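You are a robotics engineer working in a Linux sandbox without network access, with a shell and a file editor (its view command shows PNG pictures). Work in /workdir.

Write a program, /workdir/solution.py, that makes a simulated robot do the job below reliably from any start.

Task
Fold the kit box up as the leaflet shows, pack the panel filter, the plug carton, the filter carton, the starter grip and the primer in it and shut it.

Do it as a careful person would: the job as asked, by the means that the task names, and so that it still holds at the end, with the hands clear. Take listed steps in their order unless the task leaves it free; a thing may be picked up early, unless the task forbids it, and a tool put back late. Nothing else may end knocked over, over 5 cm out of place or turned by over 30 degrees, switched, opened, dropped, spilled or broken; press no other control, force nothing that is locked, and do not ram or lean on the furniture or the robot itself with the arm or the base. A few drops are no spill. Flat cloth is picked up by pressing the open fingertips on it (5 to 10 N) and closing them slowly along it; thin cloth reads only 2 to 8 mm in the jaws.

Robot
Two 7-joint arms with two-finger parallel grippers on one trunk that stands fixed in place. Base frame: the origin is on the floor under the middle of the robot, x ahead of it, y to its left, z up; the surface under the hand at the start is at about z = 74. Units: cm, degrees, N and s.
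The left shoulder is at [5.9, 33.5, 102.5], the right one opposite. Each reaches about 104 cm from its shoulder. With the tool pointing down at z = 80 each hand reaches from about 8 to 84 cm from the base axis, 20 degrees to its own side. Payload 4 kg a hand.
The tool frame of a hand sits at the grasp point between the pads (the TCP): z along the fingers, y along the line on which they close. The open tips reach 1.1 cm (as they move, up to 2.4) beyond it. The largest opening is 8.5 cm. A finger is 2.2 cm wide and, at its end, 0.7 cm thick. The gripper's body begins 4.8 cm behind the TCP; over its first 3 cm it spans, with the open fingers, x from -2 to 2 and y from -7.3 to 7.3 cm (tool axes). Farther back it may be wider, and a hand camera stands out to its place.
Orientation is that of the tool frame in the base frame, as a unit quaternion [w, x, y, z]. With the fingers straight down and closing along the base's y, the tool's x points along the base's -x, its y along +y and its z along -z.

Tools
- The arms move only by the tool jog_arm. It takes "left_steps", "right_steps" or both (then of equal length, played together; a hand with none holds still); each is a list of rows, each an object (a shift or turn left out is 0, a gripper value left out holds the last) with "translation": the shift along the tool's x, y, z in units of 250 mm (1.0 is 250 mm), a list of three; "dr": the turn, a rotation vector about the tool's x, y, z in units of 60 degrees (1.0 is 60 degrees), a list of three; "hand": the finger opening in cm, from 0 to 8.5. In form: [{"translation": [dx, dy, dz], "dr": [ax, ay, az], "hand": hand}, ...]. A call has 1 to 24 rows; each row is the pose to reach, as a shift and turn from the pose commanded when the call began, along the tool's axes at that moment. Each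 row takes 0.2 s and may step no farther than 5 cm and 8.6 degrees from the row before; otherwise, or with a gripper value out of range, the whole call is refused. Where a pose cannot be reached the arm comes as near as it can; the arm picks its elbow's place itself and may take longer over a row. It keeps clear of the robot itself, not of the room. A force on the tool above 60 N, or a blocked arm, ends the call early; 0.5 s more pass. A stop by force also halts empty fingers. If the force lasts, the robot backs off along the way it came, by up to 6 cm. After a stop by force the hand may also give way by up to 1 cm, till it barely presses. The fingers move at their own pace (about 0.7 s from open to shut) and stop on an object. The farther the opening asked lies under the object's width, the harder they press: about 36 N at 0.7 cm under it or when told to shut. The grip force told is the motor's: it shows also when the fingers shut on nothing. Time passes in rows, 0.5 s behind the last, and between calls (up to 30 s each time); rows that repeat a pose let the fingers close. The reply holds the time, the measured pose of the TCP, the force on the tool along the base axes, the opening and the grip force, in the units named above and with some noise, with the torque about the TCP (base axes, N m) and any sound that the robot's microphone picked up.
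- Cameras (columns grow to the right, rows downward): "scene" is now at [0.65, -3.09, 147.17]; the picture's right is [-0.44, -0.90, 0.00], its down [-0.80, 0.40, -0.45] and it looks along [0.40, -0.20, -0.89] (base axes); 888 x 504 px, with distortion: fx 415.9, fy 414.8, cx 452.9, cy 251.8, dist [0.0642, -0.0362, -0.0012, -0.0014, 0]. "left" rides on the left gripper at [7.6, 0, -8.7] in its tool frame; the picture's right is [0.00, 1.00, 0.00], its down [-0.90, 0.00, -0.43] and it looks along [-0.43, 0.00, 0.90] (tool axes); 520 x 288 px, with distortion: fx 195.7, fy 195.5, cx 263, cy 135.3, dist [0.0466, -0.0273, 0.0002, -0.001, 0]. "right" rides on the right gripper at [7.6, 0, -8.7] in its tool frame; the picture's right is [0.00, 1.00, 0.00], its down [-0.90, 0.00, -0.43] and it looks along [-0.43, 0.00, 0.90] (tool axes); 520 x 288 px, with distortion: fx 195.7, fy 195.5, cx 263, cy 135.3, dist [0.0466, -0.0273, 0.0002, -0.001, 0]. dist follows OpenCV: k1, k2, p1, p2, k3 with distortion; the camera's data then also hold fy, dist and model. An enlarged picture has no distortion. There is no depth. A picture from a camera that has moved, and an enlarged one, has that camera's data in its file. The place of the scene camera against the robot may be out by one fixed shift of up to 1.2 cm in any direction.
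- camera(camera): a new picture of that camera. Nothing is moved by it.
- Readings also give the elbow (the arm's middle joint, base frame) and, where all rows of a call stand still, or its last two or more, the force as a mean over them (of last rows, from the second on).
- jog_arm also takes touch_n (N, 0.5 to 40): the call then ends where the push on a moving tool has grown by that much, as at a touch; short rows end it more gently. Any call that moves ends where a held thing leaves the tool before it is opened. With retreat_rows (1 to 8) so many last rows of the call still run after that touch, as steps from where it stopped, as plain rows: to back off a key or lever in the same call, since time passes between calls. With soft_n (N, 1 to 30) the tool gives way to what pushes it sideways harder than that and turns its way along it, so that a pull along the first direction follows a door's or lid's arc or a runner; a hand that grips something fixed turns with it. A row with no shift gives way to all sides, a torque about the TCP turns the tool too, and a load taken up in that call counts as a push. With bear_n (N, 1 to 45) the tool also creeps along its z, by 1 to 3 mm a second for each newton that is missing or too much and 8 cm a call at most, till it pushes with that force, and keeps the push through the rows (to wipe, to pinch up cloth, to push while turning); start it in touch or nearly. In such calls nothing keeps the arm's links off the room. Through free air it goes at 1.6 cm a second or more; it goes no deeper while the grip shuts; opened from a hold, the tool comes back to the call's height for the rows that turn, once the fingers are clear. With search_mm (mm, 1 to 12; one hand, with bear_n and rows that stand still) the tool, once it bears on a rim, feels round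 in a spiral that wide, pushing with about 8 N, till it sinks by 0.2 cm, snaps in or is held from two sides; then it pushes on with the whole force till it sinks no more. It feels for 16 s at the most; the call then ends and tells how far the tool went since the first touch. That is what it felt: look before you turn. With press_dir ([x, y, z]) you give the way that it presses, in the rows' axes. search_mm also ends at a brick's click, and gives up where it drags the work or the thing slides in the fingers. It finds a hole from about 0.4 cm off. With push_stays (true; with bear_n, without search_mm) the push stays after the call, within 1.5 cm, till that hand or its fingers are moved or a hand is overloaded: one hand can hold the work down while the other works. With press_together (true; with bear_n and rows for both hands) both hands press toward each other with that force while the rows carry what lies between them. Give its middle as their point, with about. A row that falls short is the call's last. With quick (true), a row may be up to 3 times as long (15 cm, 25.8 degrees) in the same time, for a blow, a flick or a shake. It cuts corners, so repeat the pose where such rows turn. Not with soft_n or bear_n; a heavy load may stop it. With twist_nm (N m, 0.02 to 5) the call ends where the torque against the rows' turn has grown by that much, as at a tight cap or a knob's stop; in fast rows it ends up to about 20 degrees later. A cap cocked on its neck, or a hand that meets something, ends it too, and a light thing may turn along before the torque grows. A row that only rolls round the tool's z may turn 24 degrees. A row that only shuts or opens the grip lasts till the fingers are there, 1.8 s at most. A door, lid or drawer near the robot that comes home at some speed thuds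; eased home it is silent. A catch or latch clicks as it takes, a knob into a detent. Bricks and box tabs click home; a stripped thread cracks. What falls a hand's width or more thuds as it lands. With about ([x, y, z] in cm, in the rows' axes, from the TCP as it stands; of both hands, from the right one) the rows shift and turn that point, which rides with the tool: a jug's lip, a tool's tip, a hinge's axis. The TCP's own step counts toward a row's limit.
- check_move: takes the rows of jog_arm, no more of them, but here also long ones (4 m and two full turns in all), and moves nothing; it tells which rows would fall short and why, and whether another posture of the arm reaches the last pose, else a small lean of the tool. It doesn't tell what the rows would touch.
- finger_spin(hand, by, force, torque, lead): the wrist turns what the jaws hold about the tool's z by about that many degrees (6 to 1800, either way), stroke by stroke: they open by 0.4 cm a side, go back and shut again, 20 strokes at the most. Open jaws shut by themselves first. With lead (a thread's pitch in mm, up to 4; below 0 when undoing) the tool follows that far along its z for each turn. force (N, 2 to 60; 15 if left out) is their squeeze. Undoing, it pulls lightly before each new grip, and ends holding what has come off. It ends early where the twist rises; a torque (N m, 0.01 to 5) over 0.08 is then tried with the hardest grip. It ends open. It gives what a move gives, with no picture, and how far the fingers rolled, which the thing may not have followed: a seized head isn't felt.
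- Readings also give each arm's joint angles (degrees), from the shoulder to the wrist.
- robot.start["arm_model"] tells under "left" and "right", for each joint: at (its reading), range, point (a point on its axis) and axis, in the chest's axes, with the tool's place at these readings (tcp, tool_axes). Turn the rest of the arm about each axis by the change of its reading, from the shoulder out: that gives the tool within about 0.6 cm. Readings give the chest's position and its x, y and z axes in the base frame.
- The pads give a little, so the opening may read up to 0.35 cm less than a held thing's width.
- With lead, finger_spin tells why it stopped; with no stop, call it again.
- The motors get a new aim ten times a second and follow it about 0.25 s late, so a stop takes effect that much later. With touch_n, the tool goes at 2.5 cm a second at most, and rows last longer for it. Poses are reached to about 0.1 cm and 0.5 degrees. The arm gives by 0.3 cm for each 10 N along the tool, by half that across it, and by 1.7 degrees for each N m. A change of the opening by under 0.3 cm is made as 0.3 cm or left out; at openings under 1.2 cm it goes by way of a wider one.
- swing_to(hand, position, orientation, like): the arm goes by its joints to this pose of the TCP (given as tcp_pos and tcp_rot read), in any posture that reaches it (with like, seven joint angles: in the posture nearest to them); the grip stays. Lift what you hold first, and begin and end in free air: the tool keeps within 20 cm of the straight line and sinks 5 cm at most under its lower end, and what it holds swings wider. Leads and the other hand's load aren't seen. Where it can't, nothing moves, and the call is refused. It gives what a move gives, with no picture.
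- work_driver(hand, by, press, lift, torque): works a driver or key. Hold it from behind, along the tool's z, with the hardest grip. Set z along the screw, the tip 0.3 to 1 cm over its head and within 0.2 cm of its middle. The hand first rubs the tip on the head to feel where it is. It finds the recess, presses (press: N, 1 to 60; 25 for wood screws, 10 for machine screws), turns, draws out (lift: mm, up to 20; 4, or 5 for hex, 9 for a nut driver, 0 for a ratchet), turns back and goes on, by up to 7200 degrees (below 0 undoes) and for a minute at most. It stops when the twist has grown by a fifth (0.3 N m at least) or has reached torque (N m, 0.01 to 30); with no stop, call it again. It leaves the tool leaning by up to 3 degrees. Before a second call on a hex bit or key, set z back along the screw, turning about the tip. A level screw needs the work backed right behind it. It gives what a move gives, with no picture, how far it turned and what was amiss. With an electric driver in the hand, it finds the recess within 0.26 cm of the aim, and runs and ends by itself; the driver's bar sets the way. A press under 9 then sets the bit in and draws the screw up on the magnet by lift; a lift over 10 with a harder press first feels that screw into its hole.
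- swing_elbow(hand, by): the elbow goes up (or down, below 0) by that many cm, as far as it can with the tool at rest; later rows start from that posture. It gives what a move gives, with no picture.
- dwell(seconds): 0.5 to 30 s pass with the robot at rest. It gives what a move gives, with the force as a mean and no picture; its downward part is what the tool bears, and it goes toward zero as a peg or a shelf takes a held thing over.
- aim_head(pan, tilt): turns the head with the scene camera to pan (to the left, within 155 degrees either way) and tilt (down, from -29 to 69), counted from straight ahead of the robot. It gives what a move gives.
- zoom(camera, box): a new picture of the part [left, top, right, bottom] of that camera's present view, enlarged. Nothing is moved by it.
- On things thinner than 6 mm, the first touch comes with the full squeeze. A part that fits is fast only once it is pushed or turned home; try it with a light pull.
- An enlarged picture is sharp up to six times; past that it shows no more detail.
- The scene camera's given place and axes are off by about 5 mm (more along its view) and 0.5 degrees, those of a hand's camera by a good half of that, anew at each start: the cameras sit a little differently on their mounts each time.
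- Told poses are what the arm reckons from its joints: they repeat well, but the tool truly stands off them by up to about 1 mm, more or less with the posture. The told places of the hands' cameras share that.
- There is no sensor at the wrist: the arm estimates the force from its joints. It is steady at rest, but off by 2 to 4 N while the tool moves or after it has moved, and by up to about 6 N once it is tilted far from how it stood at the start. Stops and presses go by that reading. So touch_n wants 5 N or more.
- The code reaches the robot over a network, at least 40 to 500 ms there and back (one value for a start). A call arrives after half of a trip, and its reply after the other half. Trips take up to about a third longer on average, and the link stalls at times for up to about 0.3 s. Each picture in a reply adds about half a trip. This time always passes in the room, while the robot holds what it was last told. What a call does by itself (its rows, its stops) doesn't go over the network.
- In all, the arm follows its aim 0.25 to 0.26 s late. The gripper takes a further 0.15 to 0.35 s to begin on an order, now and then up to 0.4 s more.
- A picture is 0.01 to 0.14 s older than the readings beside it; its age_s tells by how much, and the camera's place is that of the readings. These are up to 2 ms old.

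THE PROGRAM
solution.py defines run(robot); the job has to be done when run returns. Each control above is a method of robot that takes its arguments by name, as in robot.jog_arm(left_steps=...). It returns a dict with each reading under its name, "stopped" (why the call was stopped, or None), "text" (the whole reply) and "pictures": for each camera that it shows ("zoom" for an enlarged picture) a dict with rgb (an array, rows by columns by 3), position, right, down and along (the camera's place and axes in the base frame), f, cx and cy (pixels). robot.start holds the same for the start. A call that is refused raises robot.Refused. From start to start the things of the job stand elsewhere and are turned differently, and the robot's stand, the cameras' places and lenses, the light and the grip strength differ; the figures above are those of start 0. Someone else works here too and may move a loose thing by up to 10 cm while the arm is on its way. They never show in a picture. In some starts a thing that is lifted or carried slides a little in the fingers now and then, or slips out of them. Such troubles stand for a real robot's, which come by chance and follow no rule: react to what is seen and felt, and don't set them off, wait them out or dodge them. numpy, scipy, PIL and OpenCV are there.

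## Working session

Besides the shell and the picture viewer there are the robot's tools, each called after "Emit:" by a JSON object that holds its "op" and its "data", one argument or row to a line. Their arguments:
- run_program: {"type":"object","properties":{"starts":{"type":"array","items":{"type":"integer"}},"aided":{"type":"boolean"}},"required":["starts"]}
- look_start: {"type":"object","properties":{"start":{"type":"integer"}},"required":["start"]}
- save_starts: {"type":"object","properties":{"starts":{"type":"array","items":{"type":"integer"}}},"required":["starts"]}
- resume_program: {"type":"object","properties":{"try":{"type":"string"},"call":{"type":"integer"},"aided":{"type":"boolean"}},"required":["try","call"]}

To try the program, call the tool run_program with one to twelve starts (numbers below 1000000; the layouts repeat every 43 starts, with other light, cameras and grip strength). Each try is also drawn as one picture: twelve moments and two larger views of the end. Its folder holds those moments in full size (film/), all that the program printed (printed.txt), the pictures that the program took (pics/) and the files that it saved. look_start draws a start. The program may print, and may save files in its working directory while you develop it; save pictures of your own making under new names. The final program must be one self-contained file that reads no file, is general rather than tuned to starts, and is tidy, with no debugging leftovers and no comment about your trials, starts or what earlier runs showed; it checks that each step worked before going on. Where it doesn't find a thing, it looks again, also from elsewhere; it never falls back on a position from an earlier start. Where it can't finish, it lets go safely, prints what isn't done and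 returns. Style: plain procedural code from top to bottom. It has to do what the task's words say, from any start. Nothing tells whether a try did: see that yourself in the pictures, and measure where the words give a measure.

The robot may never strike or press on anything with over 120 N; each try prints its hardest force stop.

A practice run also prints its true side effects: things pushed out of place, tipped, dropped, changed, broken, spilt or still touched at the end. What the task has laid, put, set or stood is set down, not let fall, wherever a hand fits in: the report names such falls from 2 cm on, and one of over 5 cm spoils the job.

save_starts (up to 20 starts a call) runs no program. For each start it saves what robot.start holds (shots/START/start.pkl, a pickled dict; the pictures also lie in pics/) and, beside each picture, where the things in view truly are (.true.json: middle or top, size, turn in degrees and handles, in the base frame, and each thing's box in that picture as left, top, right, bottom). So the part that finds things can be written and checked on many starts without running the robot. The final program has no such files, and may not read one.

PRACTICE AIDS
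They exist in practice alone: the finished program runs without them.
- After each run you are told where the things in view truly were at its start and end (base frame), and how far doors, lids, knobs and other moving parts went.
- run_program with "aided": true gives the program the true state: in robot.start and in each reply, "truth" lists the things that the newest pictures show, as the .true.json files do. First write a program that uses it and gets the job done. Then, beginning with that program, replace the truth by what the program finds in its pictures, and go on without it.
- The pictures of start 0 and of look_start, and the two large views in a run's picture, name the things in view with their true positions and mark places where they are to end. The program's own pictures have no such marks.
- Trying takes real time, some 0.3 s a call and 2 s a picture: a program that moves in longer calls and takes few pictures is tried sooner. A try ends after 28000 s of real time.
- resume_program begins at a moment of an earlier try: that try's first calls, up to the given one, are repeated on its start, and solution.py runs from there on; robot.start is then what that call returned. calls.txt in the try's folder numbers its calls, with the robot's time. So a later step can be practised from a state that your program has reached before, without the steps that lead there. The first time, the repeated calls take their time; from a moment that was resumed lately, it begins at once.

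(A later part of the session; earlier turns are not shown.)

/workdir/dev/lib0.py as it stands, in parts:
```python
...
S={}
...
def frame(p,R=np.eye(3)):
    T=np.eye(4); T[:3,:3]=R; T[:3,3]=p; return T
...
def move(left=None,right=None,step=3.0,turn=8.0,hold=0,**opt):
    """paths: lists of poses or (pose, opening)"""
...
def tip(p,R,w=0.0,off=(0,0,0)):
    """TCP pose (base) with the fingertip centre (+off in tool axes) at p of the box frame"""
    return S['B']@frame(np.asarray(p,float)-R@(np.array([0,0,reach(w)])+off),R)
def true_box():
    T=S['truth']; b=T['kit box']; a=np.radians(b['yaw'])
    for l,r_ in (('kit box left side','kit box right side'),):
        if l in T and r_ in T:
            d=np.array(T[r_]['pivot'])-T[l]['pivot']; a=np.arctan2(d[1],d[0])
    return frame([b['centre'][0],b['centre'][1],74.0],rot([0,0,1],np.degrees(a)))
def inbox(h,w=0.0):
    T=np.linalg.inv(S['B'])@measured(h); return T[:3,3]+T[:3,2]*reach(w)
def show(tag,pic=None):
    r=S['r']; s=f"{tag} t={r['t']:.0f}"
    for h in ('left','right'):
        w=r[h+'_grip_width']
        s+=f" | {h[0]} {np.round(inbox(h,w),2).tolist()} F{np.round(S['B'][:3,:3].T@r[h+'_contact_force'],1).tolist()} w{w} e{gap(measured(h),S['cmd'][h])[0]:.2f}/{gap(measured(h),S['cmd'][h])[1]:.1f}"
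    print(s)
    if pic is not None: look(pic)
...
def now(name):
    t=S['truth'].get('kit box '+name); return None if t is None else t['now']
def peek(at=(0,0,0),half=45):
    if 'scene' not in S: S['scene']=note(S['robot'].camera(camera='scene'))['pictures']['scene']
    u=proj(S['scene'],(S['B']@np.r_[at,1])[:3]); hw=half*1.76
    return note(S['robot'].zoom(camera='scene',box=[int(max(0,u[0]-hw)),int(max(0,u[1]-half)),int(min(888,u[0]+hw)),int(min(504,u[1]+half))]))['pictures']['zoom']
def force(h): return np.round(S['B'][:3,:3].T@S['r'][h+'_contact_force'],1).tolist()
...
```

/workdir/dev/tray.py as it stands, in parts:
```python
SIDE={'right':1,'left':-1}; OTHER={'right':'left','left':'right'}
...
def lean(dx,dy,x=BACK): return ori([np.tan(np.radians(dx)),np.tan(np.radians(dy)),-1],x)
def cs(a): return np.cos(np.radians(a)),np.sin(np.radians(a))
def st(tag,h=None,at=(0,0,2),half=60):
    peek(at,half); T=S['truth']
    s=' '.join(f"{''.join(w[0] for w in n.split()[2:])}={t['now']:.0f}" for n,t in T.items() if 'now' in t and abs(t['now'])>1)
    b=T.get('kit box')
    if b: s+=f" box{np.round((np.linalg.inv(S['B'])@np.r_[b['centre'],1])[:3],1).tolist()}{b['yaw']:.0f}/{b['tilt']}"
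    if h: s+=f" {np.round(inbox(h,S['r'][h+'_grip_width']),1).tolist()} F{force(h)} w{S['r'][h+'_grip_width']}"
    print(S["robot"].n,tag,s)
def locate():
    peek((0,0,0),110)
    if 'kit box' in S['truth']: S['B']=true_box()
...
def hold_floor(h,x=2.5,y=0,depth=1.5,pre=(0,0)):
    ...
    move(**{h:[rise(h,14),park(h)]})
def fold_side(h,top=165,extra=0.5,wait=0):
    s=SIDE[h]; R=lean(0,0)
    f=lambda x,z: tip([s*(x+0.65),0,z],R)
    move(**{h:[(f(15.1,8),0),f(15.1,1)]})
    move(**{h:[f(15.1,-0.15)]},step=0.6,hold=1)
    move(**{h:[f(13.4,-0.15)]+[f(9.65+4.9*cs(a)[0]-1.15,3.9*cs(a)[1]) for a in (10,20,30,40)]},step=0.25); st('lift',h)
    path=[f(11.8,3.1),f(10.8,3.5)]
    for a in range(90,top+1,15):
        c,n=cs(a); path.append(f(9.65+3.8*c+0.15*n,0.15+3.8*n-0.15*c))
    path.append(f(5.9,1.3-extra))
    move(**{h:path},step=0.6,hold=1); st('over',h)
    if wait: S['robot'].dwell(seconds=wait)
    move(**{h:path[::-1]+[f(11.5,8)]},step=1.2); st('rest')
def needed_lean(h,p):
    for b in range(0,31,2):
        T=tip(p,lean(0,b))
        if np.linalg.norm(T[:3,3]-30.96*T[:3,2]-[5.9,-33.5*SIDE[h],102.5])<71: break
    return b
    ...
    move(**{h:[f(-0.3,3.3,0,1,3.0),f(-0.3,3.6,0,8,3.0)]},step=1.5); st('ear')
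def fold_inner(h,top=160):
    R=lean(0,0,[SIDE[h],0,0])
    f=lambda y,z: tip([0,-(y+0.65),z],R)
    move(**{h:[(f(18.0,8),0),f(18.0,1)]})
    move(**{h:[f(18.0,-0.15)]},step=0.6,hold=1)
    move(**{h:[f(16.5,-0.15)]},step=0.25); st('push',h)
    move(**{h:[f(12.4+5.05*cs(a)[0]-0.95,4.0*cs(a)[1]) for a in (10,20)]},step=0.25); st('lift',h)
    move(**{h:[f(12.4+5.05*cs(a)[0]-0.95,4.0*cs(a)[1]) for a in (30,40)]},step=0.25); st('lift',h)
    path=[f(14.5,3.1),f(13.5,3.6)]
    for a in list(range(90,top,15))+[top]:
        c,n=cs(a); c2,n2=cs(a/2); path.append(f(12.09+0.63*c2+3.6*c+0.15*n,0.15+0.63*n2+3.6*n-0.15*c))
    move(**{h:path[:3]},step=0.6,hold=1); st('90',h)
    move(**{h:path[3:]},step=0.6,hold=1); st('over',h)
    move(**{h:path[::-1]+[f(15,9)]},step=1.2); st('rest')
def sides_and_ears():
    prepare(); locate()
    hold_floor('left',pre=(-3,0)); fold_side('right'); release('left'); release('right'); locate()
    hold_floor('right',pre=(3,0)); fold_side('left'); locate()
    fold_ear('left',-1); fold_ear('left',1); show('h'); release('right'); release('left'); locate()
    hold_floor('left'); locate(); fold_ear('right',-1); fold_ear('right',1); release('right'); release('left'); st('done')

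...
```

```bash
cd /workdir; head -14 runs/016*/calls.txt; cat > dev/e2.py <<'E'
def main(robot):
    h='right'; s=1; R=lean(0,0)
    f=lambda x,z: tip([s*(x+0.65),0,z],R)
    show('begin')
    for x in (14.6,14.2,13.8,13.4):
        move(**{h:[f(x,-0.15)]},step=0.25); show(f'x{x}')
    peek((14,0,0),20)
    for a in (2,4,6,8,10,15,20):
        move(**{h:[f(9.65+4.9*cs(a)[0]-1.15,3.9*cs(a)[1])]},step=0.25); st(f'a{a}',h,(14,0,0),25)
E
./mk e2 16 11
```

```text
1 1.2 s aim_head
2 6.7 s jog_arm
3 8.3 s jog_arm
4 8.5 s camera
5 8.8 s zoom
6 13.1 s jog_arm
7 14.8 s jog_arm
8 16.3 s jog_arm
9 17.6 s jog_arm
10 19.8 s jog_arm
11 21.1 s jog_arm
12 25.8 s jog_arm
13 26.0 s zoom
14 30.4 s jog_arm
/workdir/runs/016_start6
```

Emit:
{"op": "resume_program", "data": {
  "try": "016_start6",
  "call": 11,
  "aided": true
}}

```text
start 6: the program ran to its end; ended at 35 s after 20 calls; force stops 0; side effects: kit box is still touched; kit box right side is still touched; picture: runs/017_start6/film.png
truly, at the start (base frame, cm): kit box middle [52.3, 0.2, 74.1], turned -94.0 degrees; panel filter middle [47.8, 22.6, 75.0], turned 95.0 degrees; kit box inside top [52.5, 0.2, 74.3], turned -94.0 degrees; plug carton middle [40.5, 37.8, 75.1], turned 4.0 degrees; filter carton middle [60.1, -32.9, 75.1], turned 4.0 degrees; starter grip middle [47.1, -21.7, 74.9], turned -60.0 degrees; primer middle [54.0, 28.0, 75.1], turned 152.0 degrees; kit box right side middle [51.4, -11.9, 74.1], turned to 0.0 degrees (shut 90.0, open 0.0); kit box right front ear middle [41.7, -11.1, 74.1], turned to -0.0 degrees (shut 90.0, open 0.0); kit box left front ear middle [43.5, 13.0, 74.1], turned to -0.0 degrees (shut 90.0, open 0.0); kit box right back ear middle [61.0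, -12.6, 74.1], turned to 0.0 degrees (shut 90.0, open 0.0); kit box left side middle [53.2, 12.3, 74.1], turned to 0.0 degrees (shut 90.0, open 0.0); kit box left back ear middle [62.7, 11.6, 74.1], turned to 0.0 degrees (shut 90.0, open 0.0); kit box right lid wing middle [70.5, -12.2, 74.1], turned to 0.0 degrees (shut 90.0, open 0.0); kit box front wall middle [42.7, 0.9, 74.1], turned to -0.0 degrees (shut 90.0, open 0.0); kit box back wall middle [61.9, -0.5, 74.1], turned to -0.0 degrees (shut 90.0, open 0.0)
truly, at the end (base frame, cm): kit box middle [52.4, 0.3, 74.1], turned -94.0 degrees; panel filter middle [47.8, 22.6, 75.0], turned 95.0 degrees; kit box inside top [52.5, 0.3, 74.3], turned -94.0 degrees; plug carton middle [40.5, 37.8, 75.1], turned 4.0 degrees; filter carton middle [60.1, -32.9, 75.1], turned 4.0 degrees; starter grip middle [47.1, -21.7, 74.9], turned -60.0 degrees; primer middle [54.0, 28.0, 75.1], turned 152.0 degrees; kit box right side middle [51.5, -11.7, 74.7], turned to 13.4 degrees (shut 90.0, open 0.0); kit box left side middle [53.2, 12.4, 74.1], turned to 0.0 degrees (shut 90.0, open 0.0); kit box right back ear middle [61.0, -12.4, 74.7], turned to 0.0 degrees (shut 90.0, open 0.0); kit box right front ear middle [41.7, -11.0, 74.7], turned to 0.0 degrees (shut 90.0, open 0.0); kit box front wall middle [42.7, 1.0, 74.2], turned to 0.0 degrees (shut 90.0, open 0.0); kit box back wall middle [62.0, -0.4, 74.1], turned to 0.0 degrees (shut 90.0, open 0.0); kit box left back ear middle [62.8, 11.6, 74.1], turned to 0.0 degrees (shut 90.0, open 0.0); kit box left front ear middle [43.5, 13.1, 74.2], turned to 0.0 degrees (shut 90.0, open 0.0); kit box wall top middle [40.0, 1.2, 74.2], turned to -0.0 degrees (shut 90.0, open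 0.0)
truly, parts that move: kit box right side turns from 90 (shut) to 0 (open) degrees: 0 at the start, 0 to 13.4 on the way, 13.4 at the end; kit box right front ear turns from 90 (shut) to 0 (open) degrees: -0 at the start, -0 to -0 on the way, 0 at the end; kit box left front ear turns from 90 (shut) to 0 (open) degrees: -0 at the start, -0 to -0 on the way, 0 at the end; kit box right back ear turns from 90 (shut) to 0 (open) degrees: 0 at the start, 0 to 0 on the way, 0 at the end; kit box left side turns from 90 (shut) to 0 (open) degrees: 0 at the start, 0 to 0 on the way, 0 at the end; kit box left back ear turns from 90 (shut) to 0 (open) degrees: 0 at the start, 0 to 0 on the way, 0 at the end; kit box right lid wing turns from 90 (shut) to 0 (open) degrees: 0 at the start, 0 to 0 on the way, 0 at the end; kit box front wall turns from 90 (shut) to 0 (open) degrees: -0 at the start, -0 to -0 on the way, 0 at the end
begin t=21 | l [-2.42, -0.02, 0.83] F[-2.7, -1.9, 26.5] w0.0 e1.50/0.9 | r [15.75, -0.0, 0.0] F[-2.7, 0.2, 2.6] w0.0 e0.15/0.1
x14.6 t=22 | l [-2.42, -0.02, 0.83] F[-2.7, -2.0, 26.6] w0.0 e1.50/0.9 | r [15.32, -0.11, -0.01] F[0.7, 0.8, 2.1] w0.0 e0.19/0.0
x14.2 t=23 | l [-2.42, -0.02, 0.83] F[-2.7, -1.9, 26.4] w0.0 e1.50/0.9 | r [15.13, -0.02, 0.0] F[3.7, 1.4, 2.7] w0.0 e0.31/0.3
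x13.8 t=24 | l [-2.42, -0.02, 0.83] F[-2.8, -1.9, 26.3] w0.0 e1.50/0.9 | r [15.09, -0.02, 0.0] F[7.1, -0.1, 3.9] w0.0 e0.64/0.6
x13.4 t=26 | l [-2.42, -0.01, 0.83] F[-3.0, -1.9, 26.4] w0.0 e1.51/0.9 | r [15.01, -0.04, 0.0] F[12.1, -0.1, 4.8] w0.0 e0.94/1.0
19 a2  box[0.0, 0.0, 0.1]-94/0 [15.0, -0.0, 0.0] F[10.9, 0.9, 0.9] w0.0
21 a4 rs=1 box[0.0, 0.0, 0.1]-94/0 [15.0, -0.0, 0.1] F[12.1, 0.3, -0.7] w0.0
23 a6 rs=3 box[0.0, 0.0, 0.1]-94/0 [15.0, -0.0, 0.2] F[9.7, -0.2, -2.1] w0.0
25 a8 rs=4 box[0.0, 0.0, 0.1]-94/0 [15.0, -0.0, 0.4] F[10.7, -0.4, -2.2] w0.0
27 a10 rs=5 box[0.0, 0.0, 0.1]-94/0 [14.9, -0.0, 0.4] F[11.0, -1.6, -1.2] w0.0
29 a15 rs=10 box[-0.1, 0.1, 0.1]-94/0 [14.9, -0.0, 0.8] F[10.9, 1.7, -3.4] w0.0
31 a20 rs=13 box[-0.1, 0.1, 0.1]-94/0 [14.8, -0.1, 1.1] F[12.1, 1.5, -1.6] w0.0
```

```bash
cd /workdir; cat > dev/e2.py <<'E'
def main(robot):
    h='right'; s=1
    for push,b,dep,step,pause in [(1.15,0,.15,.25,0),(1.15,0,.15,.25,0),(1.15,0,.15,.25,2),(0.8,0,.15,.25,0),(0.8,0,.15,.25,2),(0.5,0,.15,.25,2),(1.5,0,.15,.25,2),(0.8,0,.4,.25,2),(1.15,0,.4,.25,2),(0.8,4,.3,.25,2),(0.8,8,.3,.25,2),(0.8,-3,.3,.25,2),(0.8,0,.3,.1,2),(0.8,0,.3,.6,2),(0.8,0,.3,1.3,2),(1.15,4,.3,.6,2)]:
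        R=lean(b,0)
        f=lambda x,z: tip([s*x,0,z],R,0,[-0.65*np.sign(R[0,1])*0,-0.65*np.sign(R[0,1]),0])
        peek((0,0,0),60); S['B']=true_box()
        move(**{h:[f(15.1,0.6),f(15.1,-dep)]},step=0.6,hold=1); z0=inbox(h)[2]
        move(**{h:[f(14.55-push,-dep)]*(1+pause)+[f(14.45-push,1.0)]},step=step,hold=1)
        peek((14,0,0),25); a=now('right side'); m=4.9*cs(a)[1]+0.15+0.15*cs(a)[0]-(inbox(h)[2]-z0)
        print(push,b,dep,step,pause,'ang',a,'margin %.2f'%m,force(h),np.round(inbox(h),2),round(z0,2))
        move(**{h:[f(15.1,1.0)]},step=0.6)
E
./mk e2 16 11
```

```text
/workdir/runs/016_start6
```

Emit:
{"op": "resume_program", "data": {
  "try": "016_start6",
  "call": 11,
  "aided": true
}}

```text
start 6: the program ran to its end; ended at 136 s after 82 calls; force stops 0; side effects: kit box is still touched; picture: runs/018_start6/film.png
truly, at the start (base frame, cm): kit box middle [52.3, 0.2, 74.1], turned -94.0 degrees; panel filter middle [47.8, 22.6, 75.0], turned 95.0 degrees; kit box inside top [52.5, 0.2, 74.3], turned -94.0 degrees; plug carton middle [40.5, 37.8, 75.1], turned 4.0 degrees; filter carton middle [60.1, -32.9, 75.1], turned 4.0 degrees; starter grip middle [47.1, -21.7, 74.9], turned -60.0 degrees; primer middle [54.0, 28.0, 75.1], turned 152.0 degrees; kit box right side middle [51.4, -11.9, 74.1], turned to 0.0 degrees (shut 90.0, open 0.0); kit box right front ear middle [41.7, -11.1, 74.1], turned to -0.0 degrees (shut 90.0, open 0.0); kit box left front ear middle [43.5, 13.0, 74.1], turned to -0.0 degrees (shut 90.0, open 0.0); kit box right back ear middle [61.0, -12.6, 74.1], turned to 0.0 degrees (shut 90.0, open 0.0); kit box left side middle [53.2, 12.3, 74.1], turned to 0.0 degrees (shut 90.0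, open 0.0); kit box left back ear middle [62.7, 11.6, 74.1], turned to 0.0 degrees (shut 90.0, open 0.0); kit box right lid wing middle [70.5, -12.2, 74.1], turned to 0.0 degrees (shut 90.0, open 0.0); kit box front wall middle [42.7, 0.9, 74.1], turned to -0.0 degrees (shut 90.0, open 0.0); kit box back wall middle [61.9, -0.5, 74.1], turned to -0.0 degrees (shut 90.0, open 0.0)
truly, at the end (base frame, cm): kit box middle [52.4, 0.5, 74.1], turned -95.0 degrees; panel filter middle [47.8, 22.6, 75.0], turned 95.0 degrees; kit box inside top [52.6, 0.5, 74.3], turned -95.0 degrees; plug carton middle [40.5, 37.8, 75.1], turned 4.0 degrees; filter carton middle [60.1, -32.9, 75.1], turned 4.0 degrees; starter grip middle [47.1, -21.7, 74.9], turned -60.0 degrees; primer middle [54.0, 28.0, 75.1], turned 152.0 degrees; kit box right side middle [51.4, -11.6, 74.2], turned to 0.0 degrees (shut 90.0, open 0.0); kit box left side middle [53.4, 12.6, 74.2], turned to 0.0 degrees (shut 90.0, open 0.0); kit box front wall middle [42.8, 1.3, 74.2], turned to 0.0 degrees (shut 90.0, open 0.0); kit box back wall middle [62.0, -0.3, 74.1], turned to 0.0 degrees (shut 90.0, open 0.0); kit box right back ear middle [61.0, -12.3, 74.2], turned to 0.0 degrees (shut 90.0, open 0.0); kit box right front ear middle [41.7, -10.8, 74.2], turned to 0.0 degrees (shut 90.0, open 0.0); kit box wall top middle [40.0, 1.5, 74.2], turned to -0.0 degrees (shut 90.0, open 0.0); kit box left back ear middle [62.9, 11.8, 74.2], turned to 0.0 degrees (shut 90.0, open 0.0); kit box left front ear middle [43.7, 13.4, 74.2], turned to 0.0 degrees (shut 90.0, open 0.0)
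truly, parts that move: kit box right side turns from 90 (shut) to 0 (open) degrees: 0 at the start, 0 to 10.5 on the way, 0 at the end; kit box right front ear turns from 90 (shut) to 0 (open) degrees: -0 at the start, -0 to -0 on the way, 0 at the end; kit box left front ear turns from 90 (shut) to 0 (open) degrees: -0 at the start, -0 to -0 on the way, 0 at the end; kit box right back ear turns from 90 (shut) to 0 (open) degrees: 0 at the start, 0 to 0 on the way, 0 at the end; kit box left side turns from 90 (shut) to 0 (open) degrees: 0 at the start, 0 to 0 on the way, 0 at the end; kit box left back ear turns from 90 (shut) to 0 (open) degrees: 0 at the start, 0 to 0 on the way, 0 at the end; kit box right lid wing turns from 90 (shut) to 0 (open) degrees: 0 at the start, 0 to 0 on the way, 0 at the end; kit box front wall turns from 90 (shut) to 0 (open) degrees: -0 at the start, -0 to -0 on the way, 0 at the end
1.15 0 0.15 0.25 0 ang 9.0 margin 0.26 [11.0, -0.1, -1.4] [14.92 -0.06  0.8 ] 0.0
1.15 0 0.15 0.25 0 ang 9.0 margin 0.30 [12.1, 0.9, -1.6] [14.9  -0.08  0.76] 0.0
1.15 0 0.15 0.25 2 ang 9.4 margin 0.32 [11.7, 1.3, -1.7] [14.95 -0.03  0.77] -0.01
0.8 0 0.15 0.25 0 ang 9.9 margin 0.31 [7.8, 0.9, -2.5] [15.01 -0.    0.84] 0.01
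0.8 0 0.15 0.25 2 ang 9.8 margin 0.30 [8.6, 0.6, -2.9] [15.   -0.04  0.84] 0.01
0.5 0 0.15 0.25 2 ang 10.2 margin 0.32 [4.8, -0.2, -2.2] [15.03 -0.02  0.87] 0.02
1.5 0 0.15 0.25 2 ang 9.4 margin 0.30 [12.2, 1.0, -2.6] [14.69 -0.05  0.79] -0.01
0.8 0 0.4 0.25 2 ang 10.2 margin 0.32 [6.8, 0.6, -3.2] [14.95  0.09  0.85] 0.0
1.15 0 0.4 0.25 2 ang 9.6 margin 0.30 [10.2, 2.7, -2.2] [14.89  0.09  0.81] 0.0
0.8 4 0.3 0.25 2 ang 10.0 margin 0.33 [8.4, 1.1, -3.3] [14.98  0.04  0.85] 0.03
0.8 8 0.3 0.25 2 ang 10.5 margin 0.31 [6.9, -1.1, -2.7] [ 1.497e+01 -1.000e-02  9.400e-01] 0.05
0.8 -3 0.3 0.25 2 ang 10.0 margin 0.30 [7.3, 1.6, -4.0] [14.95  0.02  0.85] 0.01
0.8 0 0.3 0.1 2 ang 9.5 margin 0.30 [7.2, 2.0, -4.2] [14.96  0.08  0.8 ] -0.01
0.8 0 0.3 0.6 2 ang 9.6 margin 0.29 [7.2, 1.8, -2.6] [14.98  0.07  0.82] 0.0
0.8 0 0.3 1.3 2 ang 10.4 margin 0.31 [6.6, 1.8, -4.2] [14.96  0.06  0.88] 0.01
1.15 4 0.3 0.6 2 ang 9.9 margin 0.29 [10.8, 1.7, -3.5] [14.96  0.06  0.87] 0.02
```

```bash
cd /workdir; cat > dev/e2.py <<'E'
def main(robot):
    h='right'; s=1; R=lean(0,0)
    f=lambda x,z: tip([s*(x+0.65),0,z],R)
    def rep(t):
        peek((14,0,0),25); a=now('right side'); m=4.9*cs(a)[1]+0.15+0.15*cs(a)[0]-(inbox(h)[2])
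        print(t,'ang',a,'margin %.2f'%m,force(h),np.round(inbox(h),2),force('left'),S['truth']['kit box']['centre'],S['truth']['kit box']['tilt'])
    move(**{h:[f(13.4,-0.15)]+[f(9.65+4.9*cs(a)[0]-1.15,3.9*cs(a)[1]) for a in (10,20)]},step=0.25); rep(20)
    for a in (24,28,32,36,40):
        move(**{h:[f(9.65+4.9*cs(a)[0]-1.15,3.9*cs(a)[1])]},step=0.25); rep(a)
E
./mk e2 16 11
```

```text
/workdir/runs/016_start6
```

Emit:
{"op": "resume_program", "data": {
  "try": "016_start6",
  "call": 11,
  "aided": true
}}

```text
start 6: the program ran to its end; ended at 33 s after 13 calls; force stops 0; side effects: kit box is still touched; kit box right side is still touched; picture: runs/019_start6/film.png
truly, at the start (base frame, cm): kit box middle [52.3, 0.2, 74.1], turned -94.0 degrees; panel filter middle [47.8, 22.6, 75.0], turned 95.0 degrees; kit box inside top [52.5, 0.2, 74.3], turned -94.0 degrees; plug carton middle [40.5, 37.8, 75.1], turned 4.0 degrees; filter carton middle [60.1, -32.9, 75.1], turned 4.0 degrees; starter grip middle [47.1, -21.7, 74.9], turned -60.0 degrees; primer middle [54.0, 28.0, 75.1], turned 152.0 degrees; kit box right side middle [51.4, -11.9, 74.1], turned to 0.0 degrees (shut 90.0, open 0.0); kit box right front ear middle [41.7, -11.1, 74.1], turned to -0.0 degrees (shut 90.0, open 0.0); kit box left front ear middle [43.5, 13.0, 74.1], turned to -0.0 degrees (shut 90.0, open 0.0); kit box right back ear middle [61.0, -12.6, 74.1], turned to 0.0 degrees (shut 90.0, open 0.0); kit box left side middle [53.2, 12.3, 74.1], turned to 0.0 degrees (shut 90.0, open 0.0); kit box left back ear middle [62.7, 11.6, 74.1], turned to 0.0 degrees (shut 90.0, open 0.0); kit box right lid wing middle [70.5, -12.2, 74.1], turned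 to 0.0 degrees (shut 90.0, open 0.0); kit box front wall middle [42.7, 0.9, 74.1], turned to -0.0 degrees (shut 90.0, open 0.0); kit box back wall middle [61.9, -0.5, 74.1], turned to -0.0 degrees (shut 90.0, open 0.0)
truly, at the end (base frame, cm): kit box middle [52.4, 0.3, 74.1], turned -94.0 degrees; panel filter middle [47.8, 22.6, 75.0], turned 95.0 degrees; kit box inside top [52.5, 0.3, 74.3], turned -94.0 degrees; plug carton middle [40.5, 37.8, 75.1], turned 4.0 degrees; filter carton middle [60.1, -32.9, 75.1], turned 4.0 degrees; starter grip middle [47.1, -21.7, 74.9], turned -60.0 degrees; primer middle [54.0, 28.0, 75.1], turned 152.0 degrees; kit box right side middle [51.5, -11.4, 75.5], turned to 32.0 degrees (shut 90.0, open 0.0); kit box left side middle [53.3, 12.4, 74.1], turned to 0.0 degrees (shut 90.0, open 0.0); kit box right back ear middle [61.0, -12.1, 75.4], turned to 0.0 degrees (shut 90.0, open 0.0); kit box right front ear middle [41.8, -10.7, 75.4], turned to 0.0 degrees (shut 90.0, open 0.0); kit box front wall middle [42.8, 1.0, 74.1], turned to -0.0 degrees (shut 90.0, open 0.0); kit box back wall middle [62.0, -0.4, 74.1], turned to 0.0 degrees (shut 90.0, open 0.0); kit box left back ear middle [62.8, 11.7, 74.1], turned to 0.0 degrees (shut 90.0, open 0.0); kit box left front ear middle [43.5, 13.1, 74.2], turned to 0.0 degrees (shut 90.0, open 0.0); kit box wall top middle [40.0, 1.2, 74.2], turned to -0.0 degrees (shut 90.0, open 0.0)
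truly, parts that move: kit box right side turns from 90 (shut) to 0 (open) degrees: 0 at the start, 0 to 32 on the way, 32 at the end; kit box right front ear turns from 90 (shut) to 0 (open) degrees: -0 at the start, -0 to -0 on the way, 0 at the end; kit box left front ear turns from 90 (shut) to 0 (open) degrees: -0 at the start, -0 to -0 on the way, 0 at the end; kit box right back ear turns from 90 (shut) to 0 (open) degrees: 0 at the start, 0 to 0 on the way, 0 at the end; kit box left side turns from 90 (shut) to 0 (open) degrees: 0 at the start, 0 to 0 on the way, 0 at the end; kit box left back ear turns from 90 (shut) to 0 (open) degrees: 0 at the start, 0 to 0 on the way, 0 at the end; kit box right lid wing turns from 90 (shut) to 0 (open) degrees: 0 at the start, 0 to 0 on the way, 0 at the end; kit box front wall turns from 90 (shut) to 0 (open) degrees: -0 at the start, -0 to -0 on the way, -0 at the end
20 ang 13.3 margin 0.31 [13.4, -0.2, -2.6] [14.85 -0.09  1.11] [-3.4, -2.0, 26.5] [52.3, 0.2, 74.1] 0
24 ang 16.7 margin 0.29 [12.9, -1.1, -2.2] [14.72 -0.1   1.41] [-3.8, -2.2, 26.8] [52.3, 0.2, 74.1] 0
28 ang 20.2 margin 0.30 [13.2, -0.4, -1.1] [14.61 -0.07  1.68] [-4.0, -1.7, 27.1] [52.3, 0.3, 74.1] 0
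32 ang 24.9 margin 0.32 [12.7, -1.0, 0.5] [14.45 -0.08  2.03] [-4.3, -1.3, 26.3] [52.3, 0.3, 74.1] 0
36 ang 28.3 margin 0.33 [15.7, -1.2, 2.3] [14.29 -0.08  2.27] [-4.6, -1.4, 26.4] [52.4, 0.3, 74.1] 0
40 ang 31.9 margin 0.33 [14.7, -2.0, 4.3] [14.1  -0.07  2.53] [-4.7, -1.3, 26.4] [52.4, 0.3, 74.1] 0
```

```bash
cd /workdir; cat > dev/e2.py <<'E'
def main(robot):
    h='right'; s=1; R=lean(0,0)
    f=lambda x,z: tip([s*(x+0.65),0,z],R)
    def rep(t):
        peek((14,0,0),25); a=now('right side'); m=4.9*cs(a)[1]+0.15+0.15*cs(a)[0]-(inbox(h)[2])
        print(t,'ang',a,'margin %.2f'%m,force(h),np.round(inbox(h),2),force('left'),S['truth']['kit box']['centre'],S['truth']['kit box']['tilt'])
    move(**{h:[f(13.4,-0.15)]+[f(9.65+4.9*cs(a)[0]-1.15,3.9*cs(a)[1]) for a in (10,20,30,40)]},step=0.25); rep(40)
E
./mk e2 16 11
```

```text
/workdir/runs/016_start6
```

Emit:
{"op": "resume_program", "data": {
  "try": "016_start6",
  "call": 11,
  "aided": true
}}

```text
start 6: the program ran to its end; ended at 26 s after 3 calls; force stops 0; side effects: kit box is still touched; picture: runs/020_start6/film.png
truly, at the start (base frame, cm): kit box middle [52.3, 0.2, 74.1], turned -94.0 degrees; panel filter middle [47.8, 22.6, 75.0], turned 95.0 degrees; kit box inside top [52.5, 0.2, 74.3], turned -94.0 degrees; plug carton middle [40.5, 37.8, 75.1], turned 4.0 degrees; filter carton middle [60.1, -32.9, 75.1], turned 4.0 degrees; starter grip middle [47.1, -21.7, 74.9], turned -60.0 degrees; primer middle [54.0, 28.0, 75.1], turned 152.0 degrees; kit box right side middle [51.4, -11.9, 74.1], turned to 0.0 degrees (shut 90.0, open 0.0); kit box right front ear middle [41.7, -11.1, 74.1], turned to -0.0 degrees (shut 90.0, open 0.0); kit box left front ear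 middle [43.5, 13.0, 74.1], turned to -0.0 degrees (shut 90.0, open 0.0); kit box right back ear middle [61.0, -12.6, 74.1], turned to 0.0 degrees (shut 90.0, open 0.0); kit box left side middle [53.2, 12.3, 74.1], turned to 0.0 degrees (shut 90.0, open 0.0); kit box left back ear middle [62.7, 11.6, 74.1], turned to 0.0 degrees (shut 90.0, open 0.0); kit box right lid wing middle [70.5, -12.2, 74.1], turned to 0.0 degrees (shut 90.0, open 0.0); kit box front wall middle [42.7, 0.9, 74.1], turned to -0.0 degrees (shut 90.0, open 0.0); kit box back wall middle [61.9, -0.5, 74.1], turned to -0.0 degrees (shut 90.0, open 0.0)
truly, at the end (base frame, cm): kit box middle [52.4, 0.4, 74.1], turned -94.0 degrees; panel filter middle [47.8, 22.6, 75.0], turned 95.0 degrees; kit box inside top [52.6, 0.4, 74.3], turned -94.0 degrees; plug carton middle [40.5, 37.8, 75.1], turned 4.0 degrees; filter carton middle [60.1, -32.9, 75.1], turned 4.0 degrees; starter grip middle [47.1, -21.7, 74.9], turned -60.0 degrees; primer middle [54.0, 28.0, 75.1], turned 152.0 degrees; kit box right side middle [51.5, -11.7, 74.2], turned to 2.3 degrees (shut 90.0, open 0.0); kit box left side middle [53.3, 12.5, 74.2], turned to 0.0 degrees (shut 90.0, open 0.0); kit box front wall middle [42.8, 1.2, 74.2], turned to 0.0 degrees (shut 90.0, open 0.0); kit box back wall middle [62.0, -0.3, 74.1], turned to 0.0 degrees (shut 90.0, open 0.0); kit box right front ear middle [41.8, -10.9, 74.2], turned to 0.0 degrees (shut 90.0, open 0.0); kit box right back ear middle [61.0, -12.4, 74.2], turned to 0.0 degrees (shut 90.0, open 0.0); kit box left back ear middle [62.8, 11.8, 74.2], turned to 0.0 degrees (shut 90.0, open 0.0); kit box left front ear middle [43.6, 13.2, 74.2], turned to 0.0 degrees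 (shut 90.0, open 0.0); kit box wall top middle [40.0, 1.4, 74.2], turned to -0.0 degrees (shut 90.0, open 0.0)
truly, parts that move: kit box right side turns from 90 (shut) to 0 (open) degrees: 0 at the start, 0 to 2.3 on the way, 2.3 at the end; kit box right front ear turns from 90 (shut) to 0 (open) degrees: -0 at the start, -0 to -0 on the way, 0 at the end; kit box left front ear turns from 90 (shut) to 0 (open) degrees: -0 at the start, -0 to -0 on the way, 0 at the end; kit box right back ear turns from 90 (shut) to 0 (open) degrees: 0 at the start, 0 to 0 on the way, 0 at the end; kit box left side turns from 90 (shut) to 0 (open) degrees: 0 at the start, 0 to 0 on the way, 0 at the end; kit box left back ear turns from 90 (shut) to 0 (open) degrees: 0 at the start, 0 to 0 on the way, 0 at the end; kit box right lid wing turns from 90 (shut) to 0 (open) degrees: 0 at the start, 0 to 0 on the way, 0 at the end; kit box front wall turns from 90 (shut) to 0 (open) degrees: -0 at the start, -0 to -0 on the way, 0 at the end
40 ang 2.3 margin -2.07 [-0.3, -0.2, -0.3] [12.85 -0.1   2.56] [-4.6, -1.7, 26.5] [52.4, 0.4, 74.1] 0
```

```bash
cd /workdir
python3 - <<'E'
s=open('dev/tray.py').read()
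a=s.index('def fold_side'); b=s.index('def needed_lean')
s=s[:a]+'''def fold_side(h,top=165,extra=0.5,push=0.75):
    s=SIDE[h]; R=lean(0,0)
    f=lambda x,z: tip([s*(x+0.65),0,z],R)
    for k in range(3):
        move(**{h:[(f(15.1,6),0),f(15.1,1)]})
        move(**{h:[f(15.1,-0.15)]},step=0.6,hold=2); f0=force(h)[0]
        move(**{h:[f(14.55-push,-0.15)]+[f(9.65+4.9*cs(a)[0]-push,4.6*cs(a)[1]) for a in (10,20,30,40)]},step=0.4,hold=2); st('lift',h)
        if s*(force(h)[0]-f0)>3: break
    path=[f(11.8,3.3),f(10.8,3.5)]
    for a in range(90,top+1,15):
        c,n=cs(a); path.append(f(9.65+3.8*c+0.15*n,0.15+3.8*n-0.15*c))
    path.append(f(5.9,1.3-extra))
    move(**{h:path},step=0.6,hold=1); st('over',h)
    move(**{h:path[::-1]+[f(11.5,8)]},step=1.2); st('rest')
'''+s[b:]
a=s.index('def fold_inner'); b=s.index('def sides_and_ears')
s=s[:a]+'''def fold_inner(h,top=162,push=0.8):
    R=lean(0,0,[SIDE[h],0,0])
    f=lambda y,z: tip([0,-(y+0.65),z],R)
    move(**{h:[(f(18.0,8),0),f(18.0,1)]})
    move(**{h:[f(18.0,-0.15)]},step=0.6,hold=1)
    move(**{h:[f(17.45-push,-0.15)]+[f(12.4+5.05*cs(a)[0]-push,4.4*cs(a)[1]) for a in (10,20,30,40)]},step=0.4); st('lift',h)
    path=[f(14.5,3.2),f(13.5,3.6)]
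    for a in list(range(90,top,15))+[top]:
        c,n=cs(a); path.append(f(12.72+3.6*c+0.15*n,0.25+3.6*n-0.15*c))
    move(**{h:path},step=0.6,hold=1); st('over',h)
    move(**{h:path[:0:-1]+[f(15,4),f(15,9)]},step=1.2); st('rest')
def fold_pt(a):
    return np.array([-7.17,0.15])+4.92*np.array([-cs(a)[0],cs(a)[1]])+0.64*np.array([-cs(a+3)[0],cs(a+3)[1]])
def lift_wall(h,top=55):
    def g(a,w):
        b=a*0.5; R=lean(0,-b,[SIDE[h],0,0]); y,z=fold_pt(a)+2.2*np.array([cs(b)[1],cs(b)[0]])
        return (tip([0,y,z],R),w)
    T=g(0,4.5)[0]
    move(**{h:[(T@frame([0,0,-6]),4.5),(T,4.5)]})
    move(**{h:[(T,0)]},hold=1)
    move(**{h:[g(a,0) for a in range(5,top+1,10)]},step=0.6,hold=1); st('lifted',h)
    move(**{h:[g(a,0) for a in range(top,24,-10)]},step=0.8)
    T=S['cmd'][h]
    move(**{h:[(T,4.5)]}); move(**{h:[T@frame([0,0,-6])]}); st('let go',h)
def straddle(h,ya,za,b,w,x=0):
    """front finger's pad edge at (ya,za); body leaning b degrees to the front"""
    R=lean(0,b,[SIDE[h],0,0])
    return (tip([x,ya,za],R,w,[0,-w/2*np.sign(R[1,1]),0]),w)
def roll_wall(h):
    def q(ya,za,b,w=8.5): return straddle(h,ya,za,b,w)
    move(**{h:[q(-14,7,30),q(-13.5,1.0,30)]},hold=1)
    move(**{h:[q(-11.6,1.0,30),q(-10.9,2.0,32),q(-10.1,2.9,34),q(-9.1,3.8,36),q(-7.1,4.5,38)]},step=0.5,hold=1); st('up',h)
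    move(**{h:[q(-7.1,4.5,38,w) for w in np.linspace(8.5,3.5,13)]},hold=3); st('hop',h)
    move(**{h:[q(-7.4,3.9,30,3.5),q(-7.4,3.0,18,3.5)]},step=0.4,turn=4,hold=1); st('r1',h)
    move(**{h:[q(-7.4,2.6,4,3.5)]},step=0.4,turn=4,hold=1); st('r2',h)
    move(**{h:[q(-7.35,2.3,0,w) for w in (3.1,2.7,2.3,1.9)]},step=0.4,hold=3); st('r3',h)
    move(**{h:[q(-7.35,2.2,0,w) for w in (1.5,0.9)]},step=0.4,hold=4); st('r4',h)
'''+s[b:]
open('dev/tray.py','w').write(s)
E
cat > dev/e1.py <<'E'
def main(robot):
    S['B']=true_box()
    robot.aim_head(pan=0,tilt=55)
    sides_and_ears()
    locate(); hold_floor('left',2.5,3.0,1.8,pre=(0,4)); locate(); fold_inner('right')
    locate(); h='right'
    lift_wall(h); roll_wall(h)
E
sed -i "s/f=np.array(force(h))-f0; print.*/f=np.array(force(h))-f0/" dev/tray.py
./mk e1
```

```text
(no output)
```

Emit:
{"op": "run_program", "data": {
  "starts": [6],
  "aided": true
}}

```text
start 6: the program ran to its end; ended at 207 s after 112 calls; force stops 0; side effects: kit box is still touched; kit box front is still touched; kit box inner is still touched; picture: runs/021_start6/film.png
truly, at the start (base frame, cm): kit box middle [52.3, 0.2, 74.1], turned -94.0 degrees; panel filter middle [47.8, 22.6, 75.0], turned 95.0 degrees; kit box inside top [52.5, 0.2, 74.3], turned -94.0 degrees; plug carton middle [40.5, 37.8, 75.1], turned 4.0 degrees; filter carton middle [60.1, -32.9, 75.1], turned 4.0 degrees; starter grip middle [47.1, -21.7, 74.9], turned -60.0 degrees; primer middle [54.0, 28.0, 75.1], turned 152.0 degrees; kit box right side middle [51.4, -11.9, 74.1], turned to 0.0 degrees (shut 90.0, open 0.0); kit box right front ear middle [41.7, -11.1, 74.1], turned to -0.0 degrees (shut 90.0, open 0.0); kit box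 left front ear middle [43.5, 13.0, 74.1], turned to -0.0 degrees (shut 90.0, open 0.0); kit box right back ear middle [61.0, -12.6, 74.1], turned to 0.0 degrees (shut 90.0, open 0.0); kit box left side middle [53.2, 12.3, 74.1], turned to 0.0 degrees (shut 90.0, open 0.0); kit box left back ear middle [62.7, 11.6, 74.1], turned to 0.0 degrees (shut 90.0, open 0.0); kit box right lid wing middle [70.5, -12.2, 74.1], turned to 0.0 degrees (shut 90.0, open 0.0); kit box front wall middle [42.7, 0.9, 74.1], turned to -0.0 degrees (shut 90.0, open 0.0); kit box back wall middle [61.9, -0.5, 74.1], turned to -0.0 degrees (shut 90.0, open 0.0)
truly, at the end (base frame, cm): kit box middle [52.0, 0.4, 74.1], turned -93.0 degrees; panel filter middle [47.8, 22.6, 75.0], turned 95.0 degrees; kit box inside top [52.1, 0.4, 74.3], turned -93.0 degrees; plug carton middle [40.5, 37.8, 75.1], turned 4.0 degrees; filter carton middle [60.1, -32.9, 75.1], turned 4.0 degrees; starter grip middle [47.1, -21.7, 74.9], turned -60.0 degrees; primer middle [54.0, 28.0, 75.1], turned 152.0 degrees; kit box wall top middle [45.0, 0.9, 79.4], turned to 24.9 degrees (shut 90.0, open 0.0); kit box inner wall middle [46.3, 0.8, 77.6], turned to 124.4 degrees (shut 90.0, open 0.0); kit box front wall middle [44.8, 0.9, 76.6], turned to 90.1 degrees (shut 90.0, open 0.0); kit box left back ear middle [59.6, 7.1, 76.8], turned to 81.7 degrees (shut 90.0, open 0.0); kit box left side middle [52.6, 10.3, 76.6], turned to 85.9 degrees (shut 90.0, open 0.0); kit box left front ear middle [45.6, 7.7, 76.8], turned to 89.7 degrees (shut 90.0, open 0.0); kit box right front ear middle [44.7, -6.0, 76.8], turned to 89.7 degrees (shut 90.0, open 0.0); kit box back wall middle [61.6, -0.1, 74.1], turned to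 0.0 degrees (shut 90.0, open 0.0); kit box right back ear middle [58.7, -7.1, 76.8], turned to 82.3 degrees (shut 90.0, open 0.0)
truly, parts that move: kit box right side turns from 90 (shut) to 0 (open) degrees: 0 at the start, 0 to 151.5 on the way, 77.4 at the end; kit box right front ear turns from 90 (shut) to 0 (open) degrees: -0 at the start, -42.8 to 158.2 on the way, 89.7 at the end; kit box left front ear turns from 90 (shut) to 0 (open) degrees: -0 at the start, -44.1 to 155.8 on the way, 89.7 at the end; kit box right back ear turns from 90 (shut) to 0 (open) degrees: 0 at the start, -42.7 to 156.9 on the way, 82.3 at the end; kit box left side turns from 90 (shut) to 0 (open) degrees: 0 at the start, 0 to 151.9 on the way, 85.9 at the end; kit box left back ear turns from 90 (shut) to 0 (open) degrees: 0 at the start, -44.1 to 155.7 on the way, 81.7 at the end; kit box right lid wing turns from 90 (shut) to 0 (open) degrees: 0 at the start, 0 to 0 on the way, 0 at the end; kit box front wall turns from 90 (shut) to 0 (open) degrees: -0 at the start, -0 to 90.7 on the way, 90.1 at the end
 rs=81 lfe=82 rbe=-32 rfe=-32 ls=81 box[-0.1, -0.0, 0.1]-94/0
45 open lbe=55 rs=81 ls=88 rbe=-32 rfe=-32 lfe=82 box[-0.1, -0.0, 0.1]-94/0 [-9.3, 10.1, 1.1] F[0.5, 1.5, 1.7] w3.0
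47 swept lbe=156 ls=78 rs=81 lfe=82 rbe=-32 rfe=-32 box[-0.1, -0.0, 0.1]-94/0 [-9.3, 3.6, 1.0] F[0.5, 0.8, 0.6] w3.0
49 ear rs=81 lbe=82 rbe=-32 rfe=-32 ls=79 lfe=82 box[-0.1, -0.0, 0.1]-94/0
h t=94 | l [-9.29, 10.36, 8.0] F[-1.8, 1.1, -1.0] w3.0 e0.08/0.3 | r [2.45, -0.0, 0.83] F[1.1, -0.0, 21.0] w0.0 e1.52/0.9
61 open rfe=54 ls=79 lfe=82 lbe=82 rs=88 box[0.0, 0.0, 0.1]-94/0 [9.4, -10.2, 1.1] F[-2.3, -1.5, -0.9] w3.0
63 swept rfe=158 rs=81 ls=79 lfe=82 lbe=82 rbe=-32 box[0.0, 0.0, 0.1]-94/0 [9.4, -3.6, 1.0] F[-1.8, -2.3, -1.3] w3.0
65 ear ls=79 lfe=82 lbe=82 rfe=83 rs=81 box[0.0, 0.0, 0.1]-94/0
69 open rbe=54 ls=79 lfe=82 lbe=82 rs=88 rfe=83 box[0.0, 0.0, 0.1]-94/0 [9.3, 10.1, 1.1] F[-0.7, 0.5, -1.0] w3.0
71 swept rbe=157 rs=78 ls=79 lfe=82 lbe=82 rfe=83 box[0.0, 0.0, 0.1]-94/0 [9.3, 3.6, 1.2] F[-2.1, -1.2, -2.0] w3.0
73 ear ls=79 lfe=82 rbe=82 lbe=82 rs=77 rfe=83 box[0.0, 0.0, 0.1]-94/0
76 done ls=79 rs=77 lfe=82 rfe=83 rbe=82 lbe=82 box[-0.1, -0.1, 0.2]-94/0
86 lift iw=17 lbe=82 wt=18 ls=79 lfe=82 rbe=82 rfe=83 box[-0.1, -0.0, 0.1]-94/0 [-0.0, -17.0, 2.9] F[-1.0, -15.0, 2.6] w0.0
88 over iw=147 wt=12 lbe=82 ls=79 lfe=82 rfe=83 rbe=82 box[-0.1, -0.0, 0.1]-94/0 [-0.1, -9.9, 1.7] F[-0.2, -1.4, 2.9] w0.0
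90 rest lbe=82 ls=79 iw=77 lfe=82 wt=6 rbe=82 rfe=83 box[-0.1, -0.1, 0.1]-94/0
95 lifted iw=59 wt=5 lbe=82 fw=54 ls=79 lfe=82 rfe=83 rbe=82 box[0.0, 0.0, 0.1]-94/0 [-0.0, -9.4, 6.6] F[-0.8, -3.1, -1.3] w0.27
99 let go lbe=82 ls=79 iw=72 wt=5 lfe=82 fw=25 rbe=82 rfe=83 box[0.0, 0.0, 0.1]-94/0 [-0.0, -10.3, 10.9] F[0.2, 0.7, -1.4] w4.48
102 up iw=72 wt=3 lbe=82 fw=85 ls=78 lfe=88 rfe=88 rbe=82 box[0.0, 0.0, 0.1]-94/0 [-0.1, -4.2, 6.9] F[0.7, -10.8, -8.3] w8.55
104 hop wt=2 iw=77 fw=86 lbe=82 ls=78 lfe=89 rfe=88 rbe=82 box[-0.0, 0.1, 0.1]-93/0 [-0.0, -6.0, 5.6] F[1.9, -6.9, -2.7] w3.65
106 r1 wt=6 iw=98 fw=91 lbe=82 ls=80 lfe=91 rfe=92 rbe=82 box[-0.0, 0.1, 0.1]-93/0 [-0.1, -5.4, 4.5] F[2.7, -5.5, 13.1] w3.76
108 r2 wt=12 iw=106 fw=91 lbe=82 ls=82 lfe=91 rfe=91 rbe=82 box[-0.0, 0.1, 0.1]-93/0 [-0.1, -5.4, 4.0] F[2.7, -4.6, 17.7] w3.88
110 r3 wt=17 iw=118 fw=90 lbe=82 ls=84 lfe=90 rfe=90 rbe=82 box[-0.0, 0.1, 0.1]-93/0 [-0.2, -6.0, 3.7] F[2.5, -2.3, 20.4] w2.47
112 r4 wt=24 iw=123 fw=90 lbe=82 ls=86 lfe=90 rfe=90 rbe=82 box[-0.0, 0.1, 0.1]-93/0 [-0.2, -6.3, 3.5] F[2.3, 1.6, 17.4] w1.98
```

```bash
cd /workdir
cat > dev/e2.py <<'E'
def main(robot):
    h='left'; R=lean(32,0,[-1,0,0])
    f=lambda y,z: tip([-6,y,z],R)
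    move(left=[tip([-3,2,9],R),f(-6.9,8.5),f(-6.9,6.8)],hold=2); st('above',h,(0,-6,3),35)
    for y,z in ((-6.8,5.6),(-6.6,4.9),(-6.4,4.2),(-6.3,3.6),(-6.3,3.0)):
        move(left=[f(y,z)],step=0.3,hold=3); st('press',h,(0,-6,3),35); show('')
E
./mk e2 21 112
```

```text
/workdir/runs/021_start6
```

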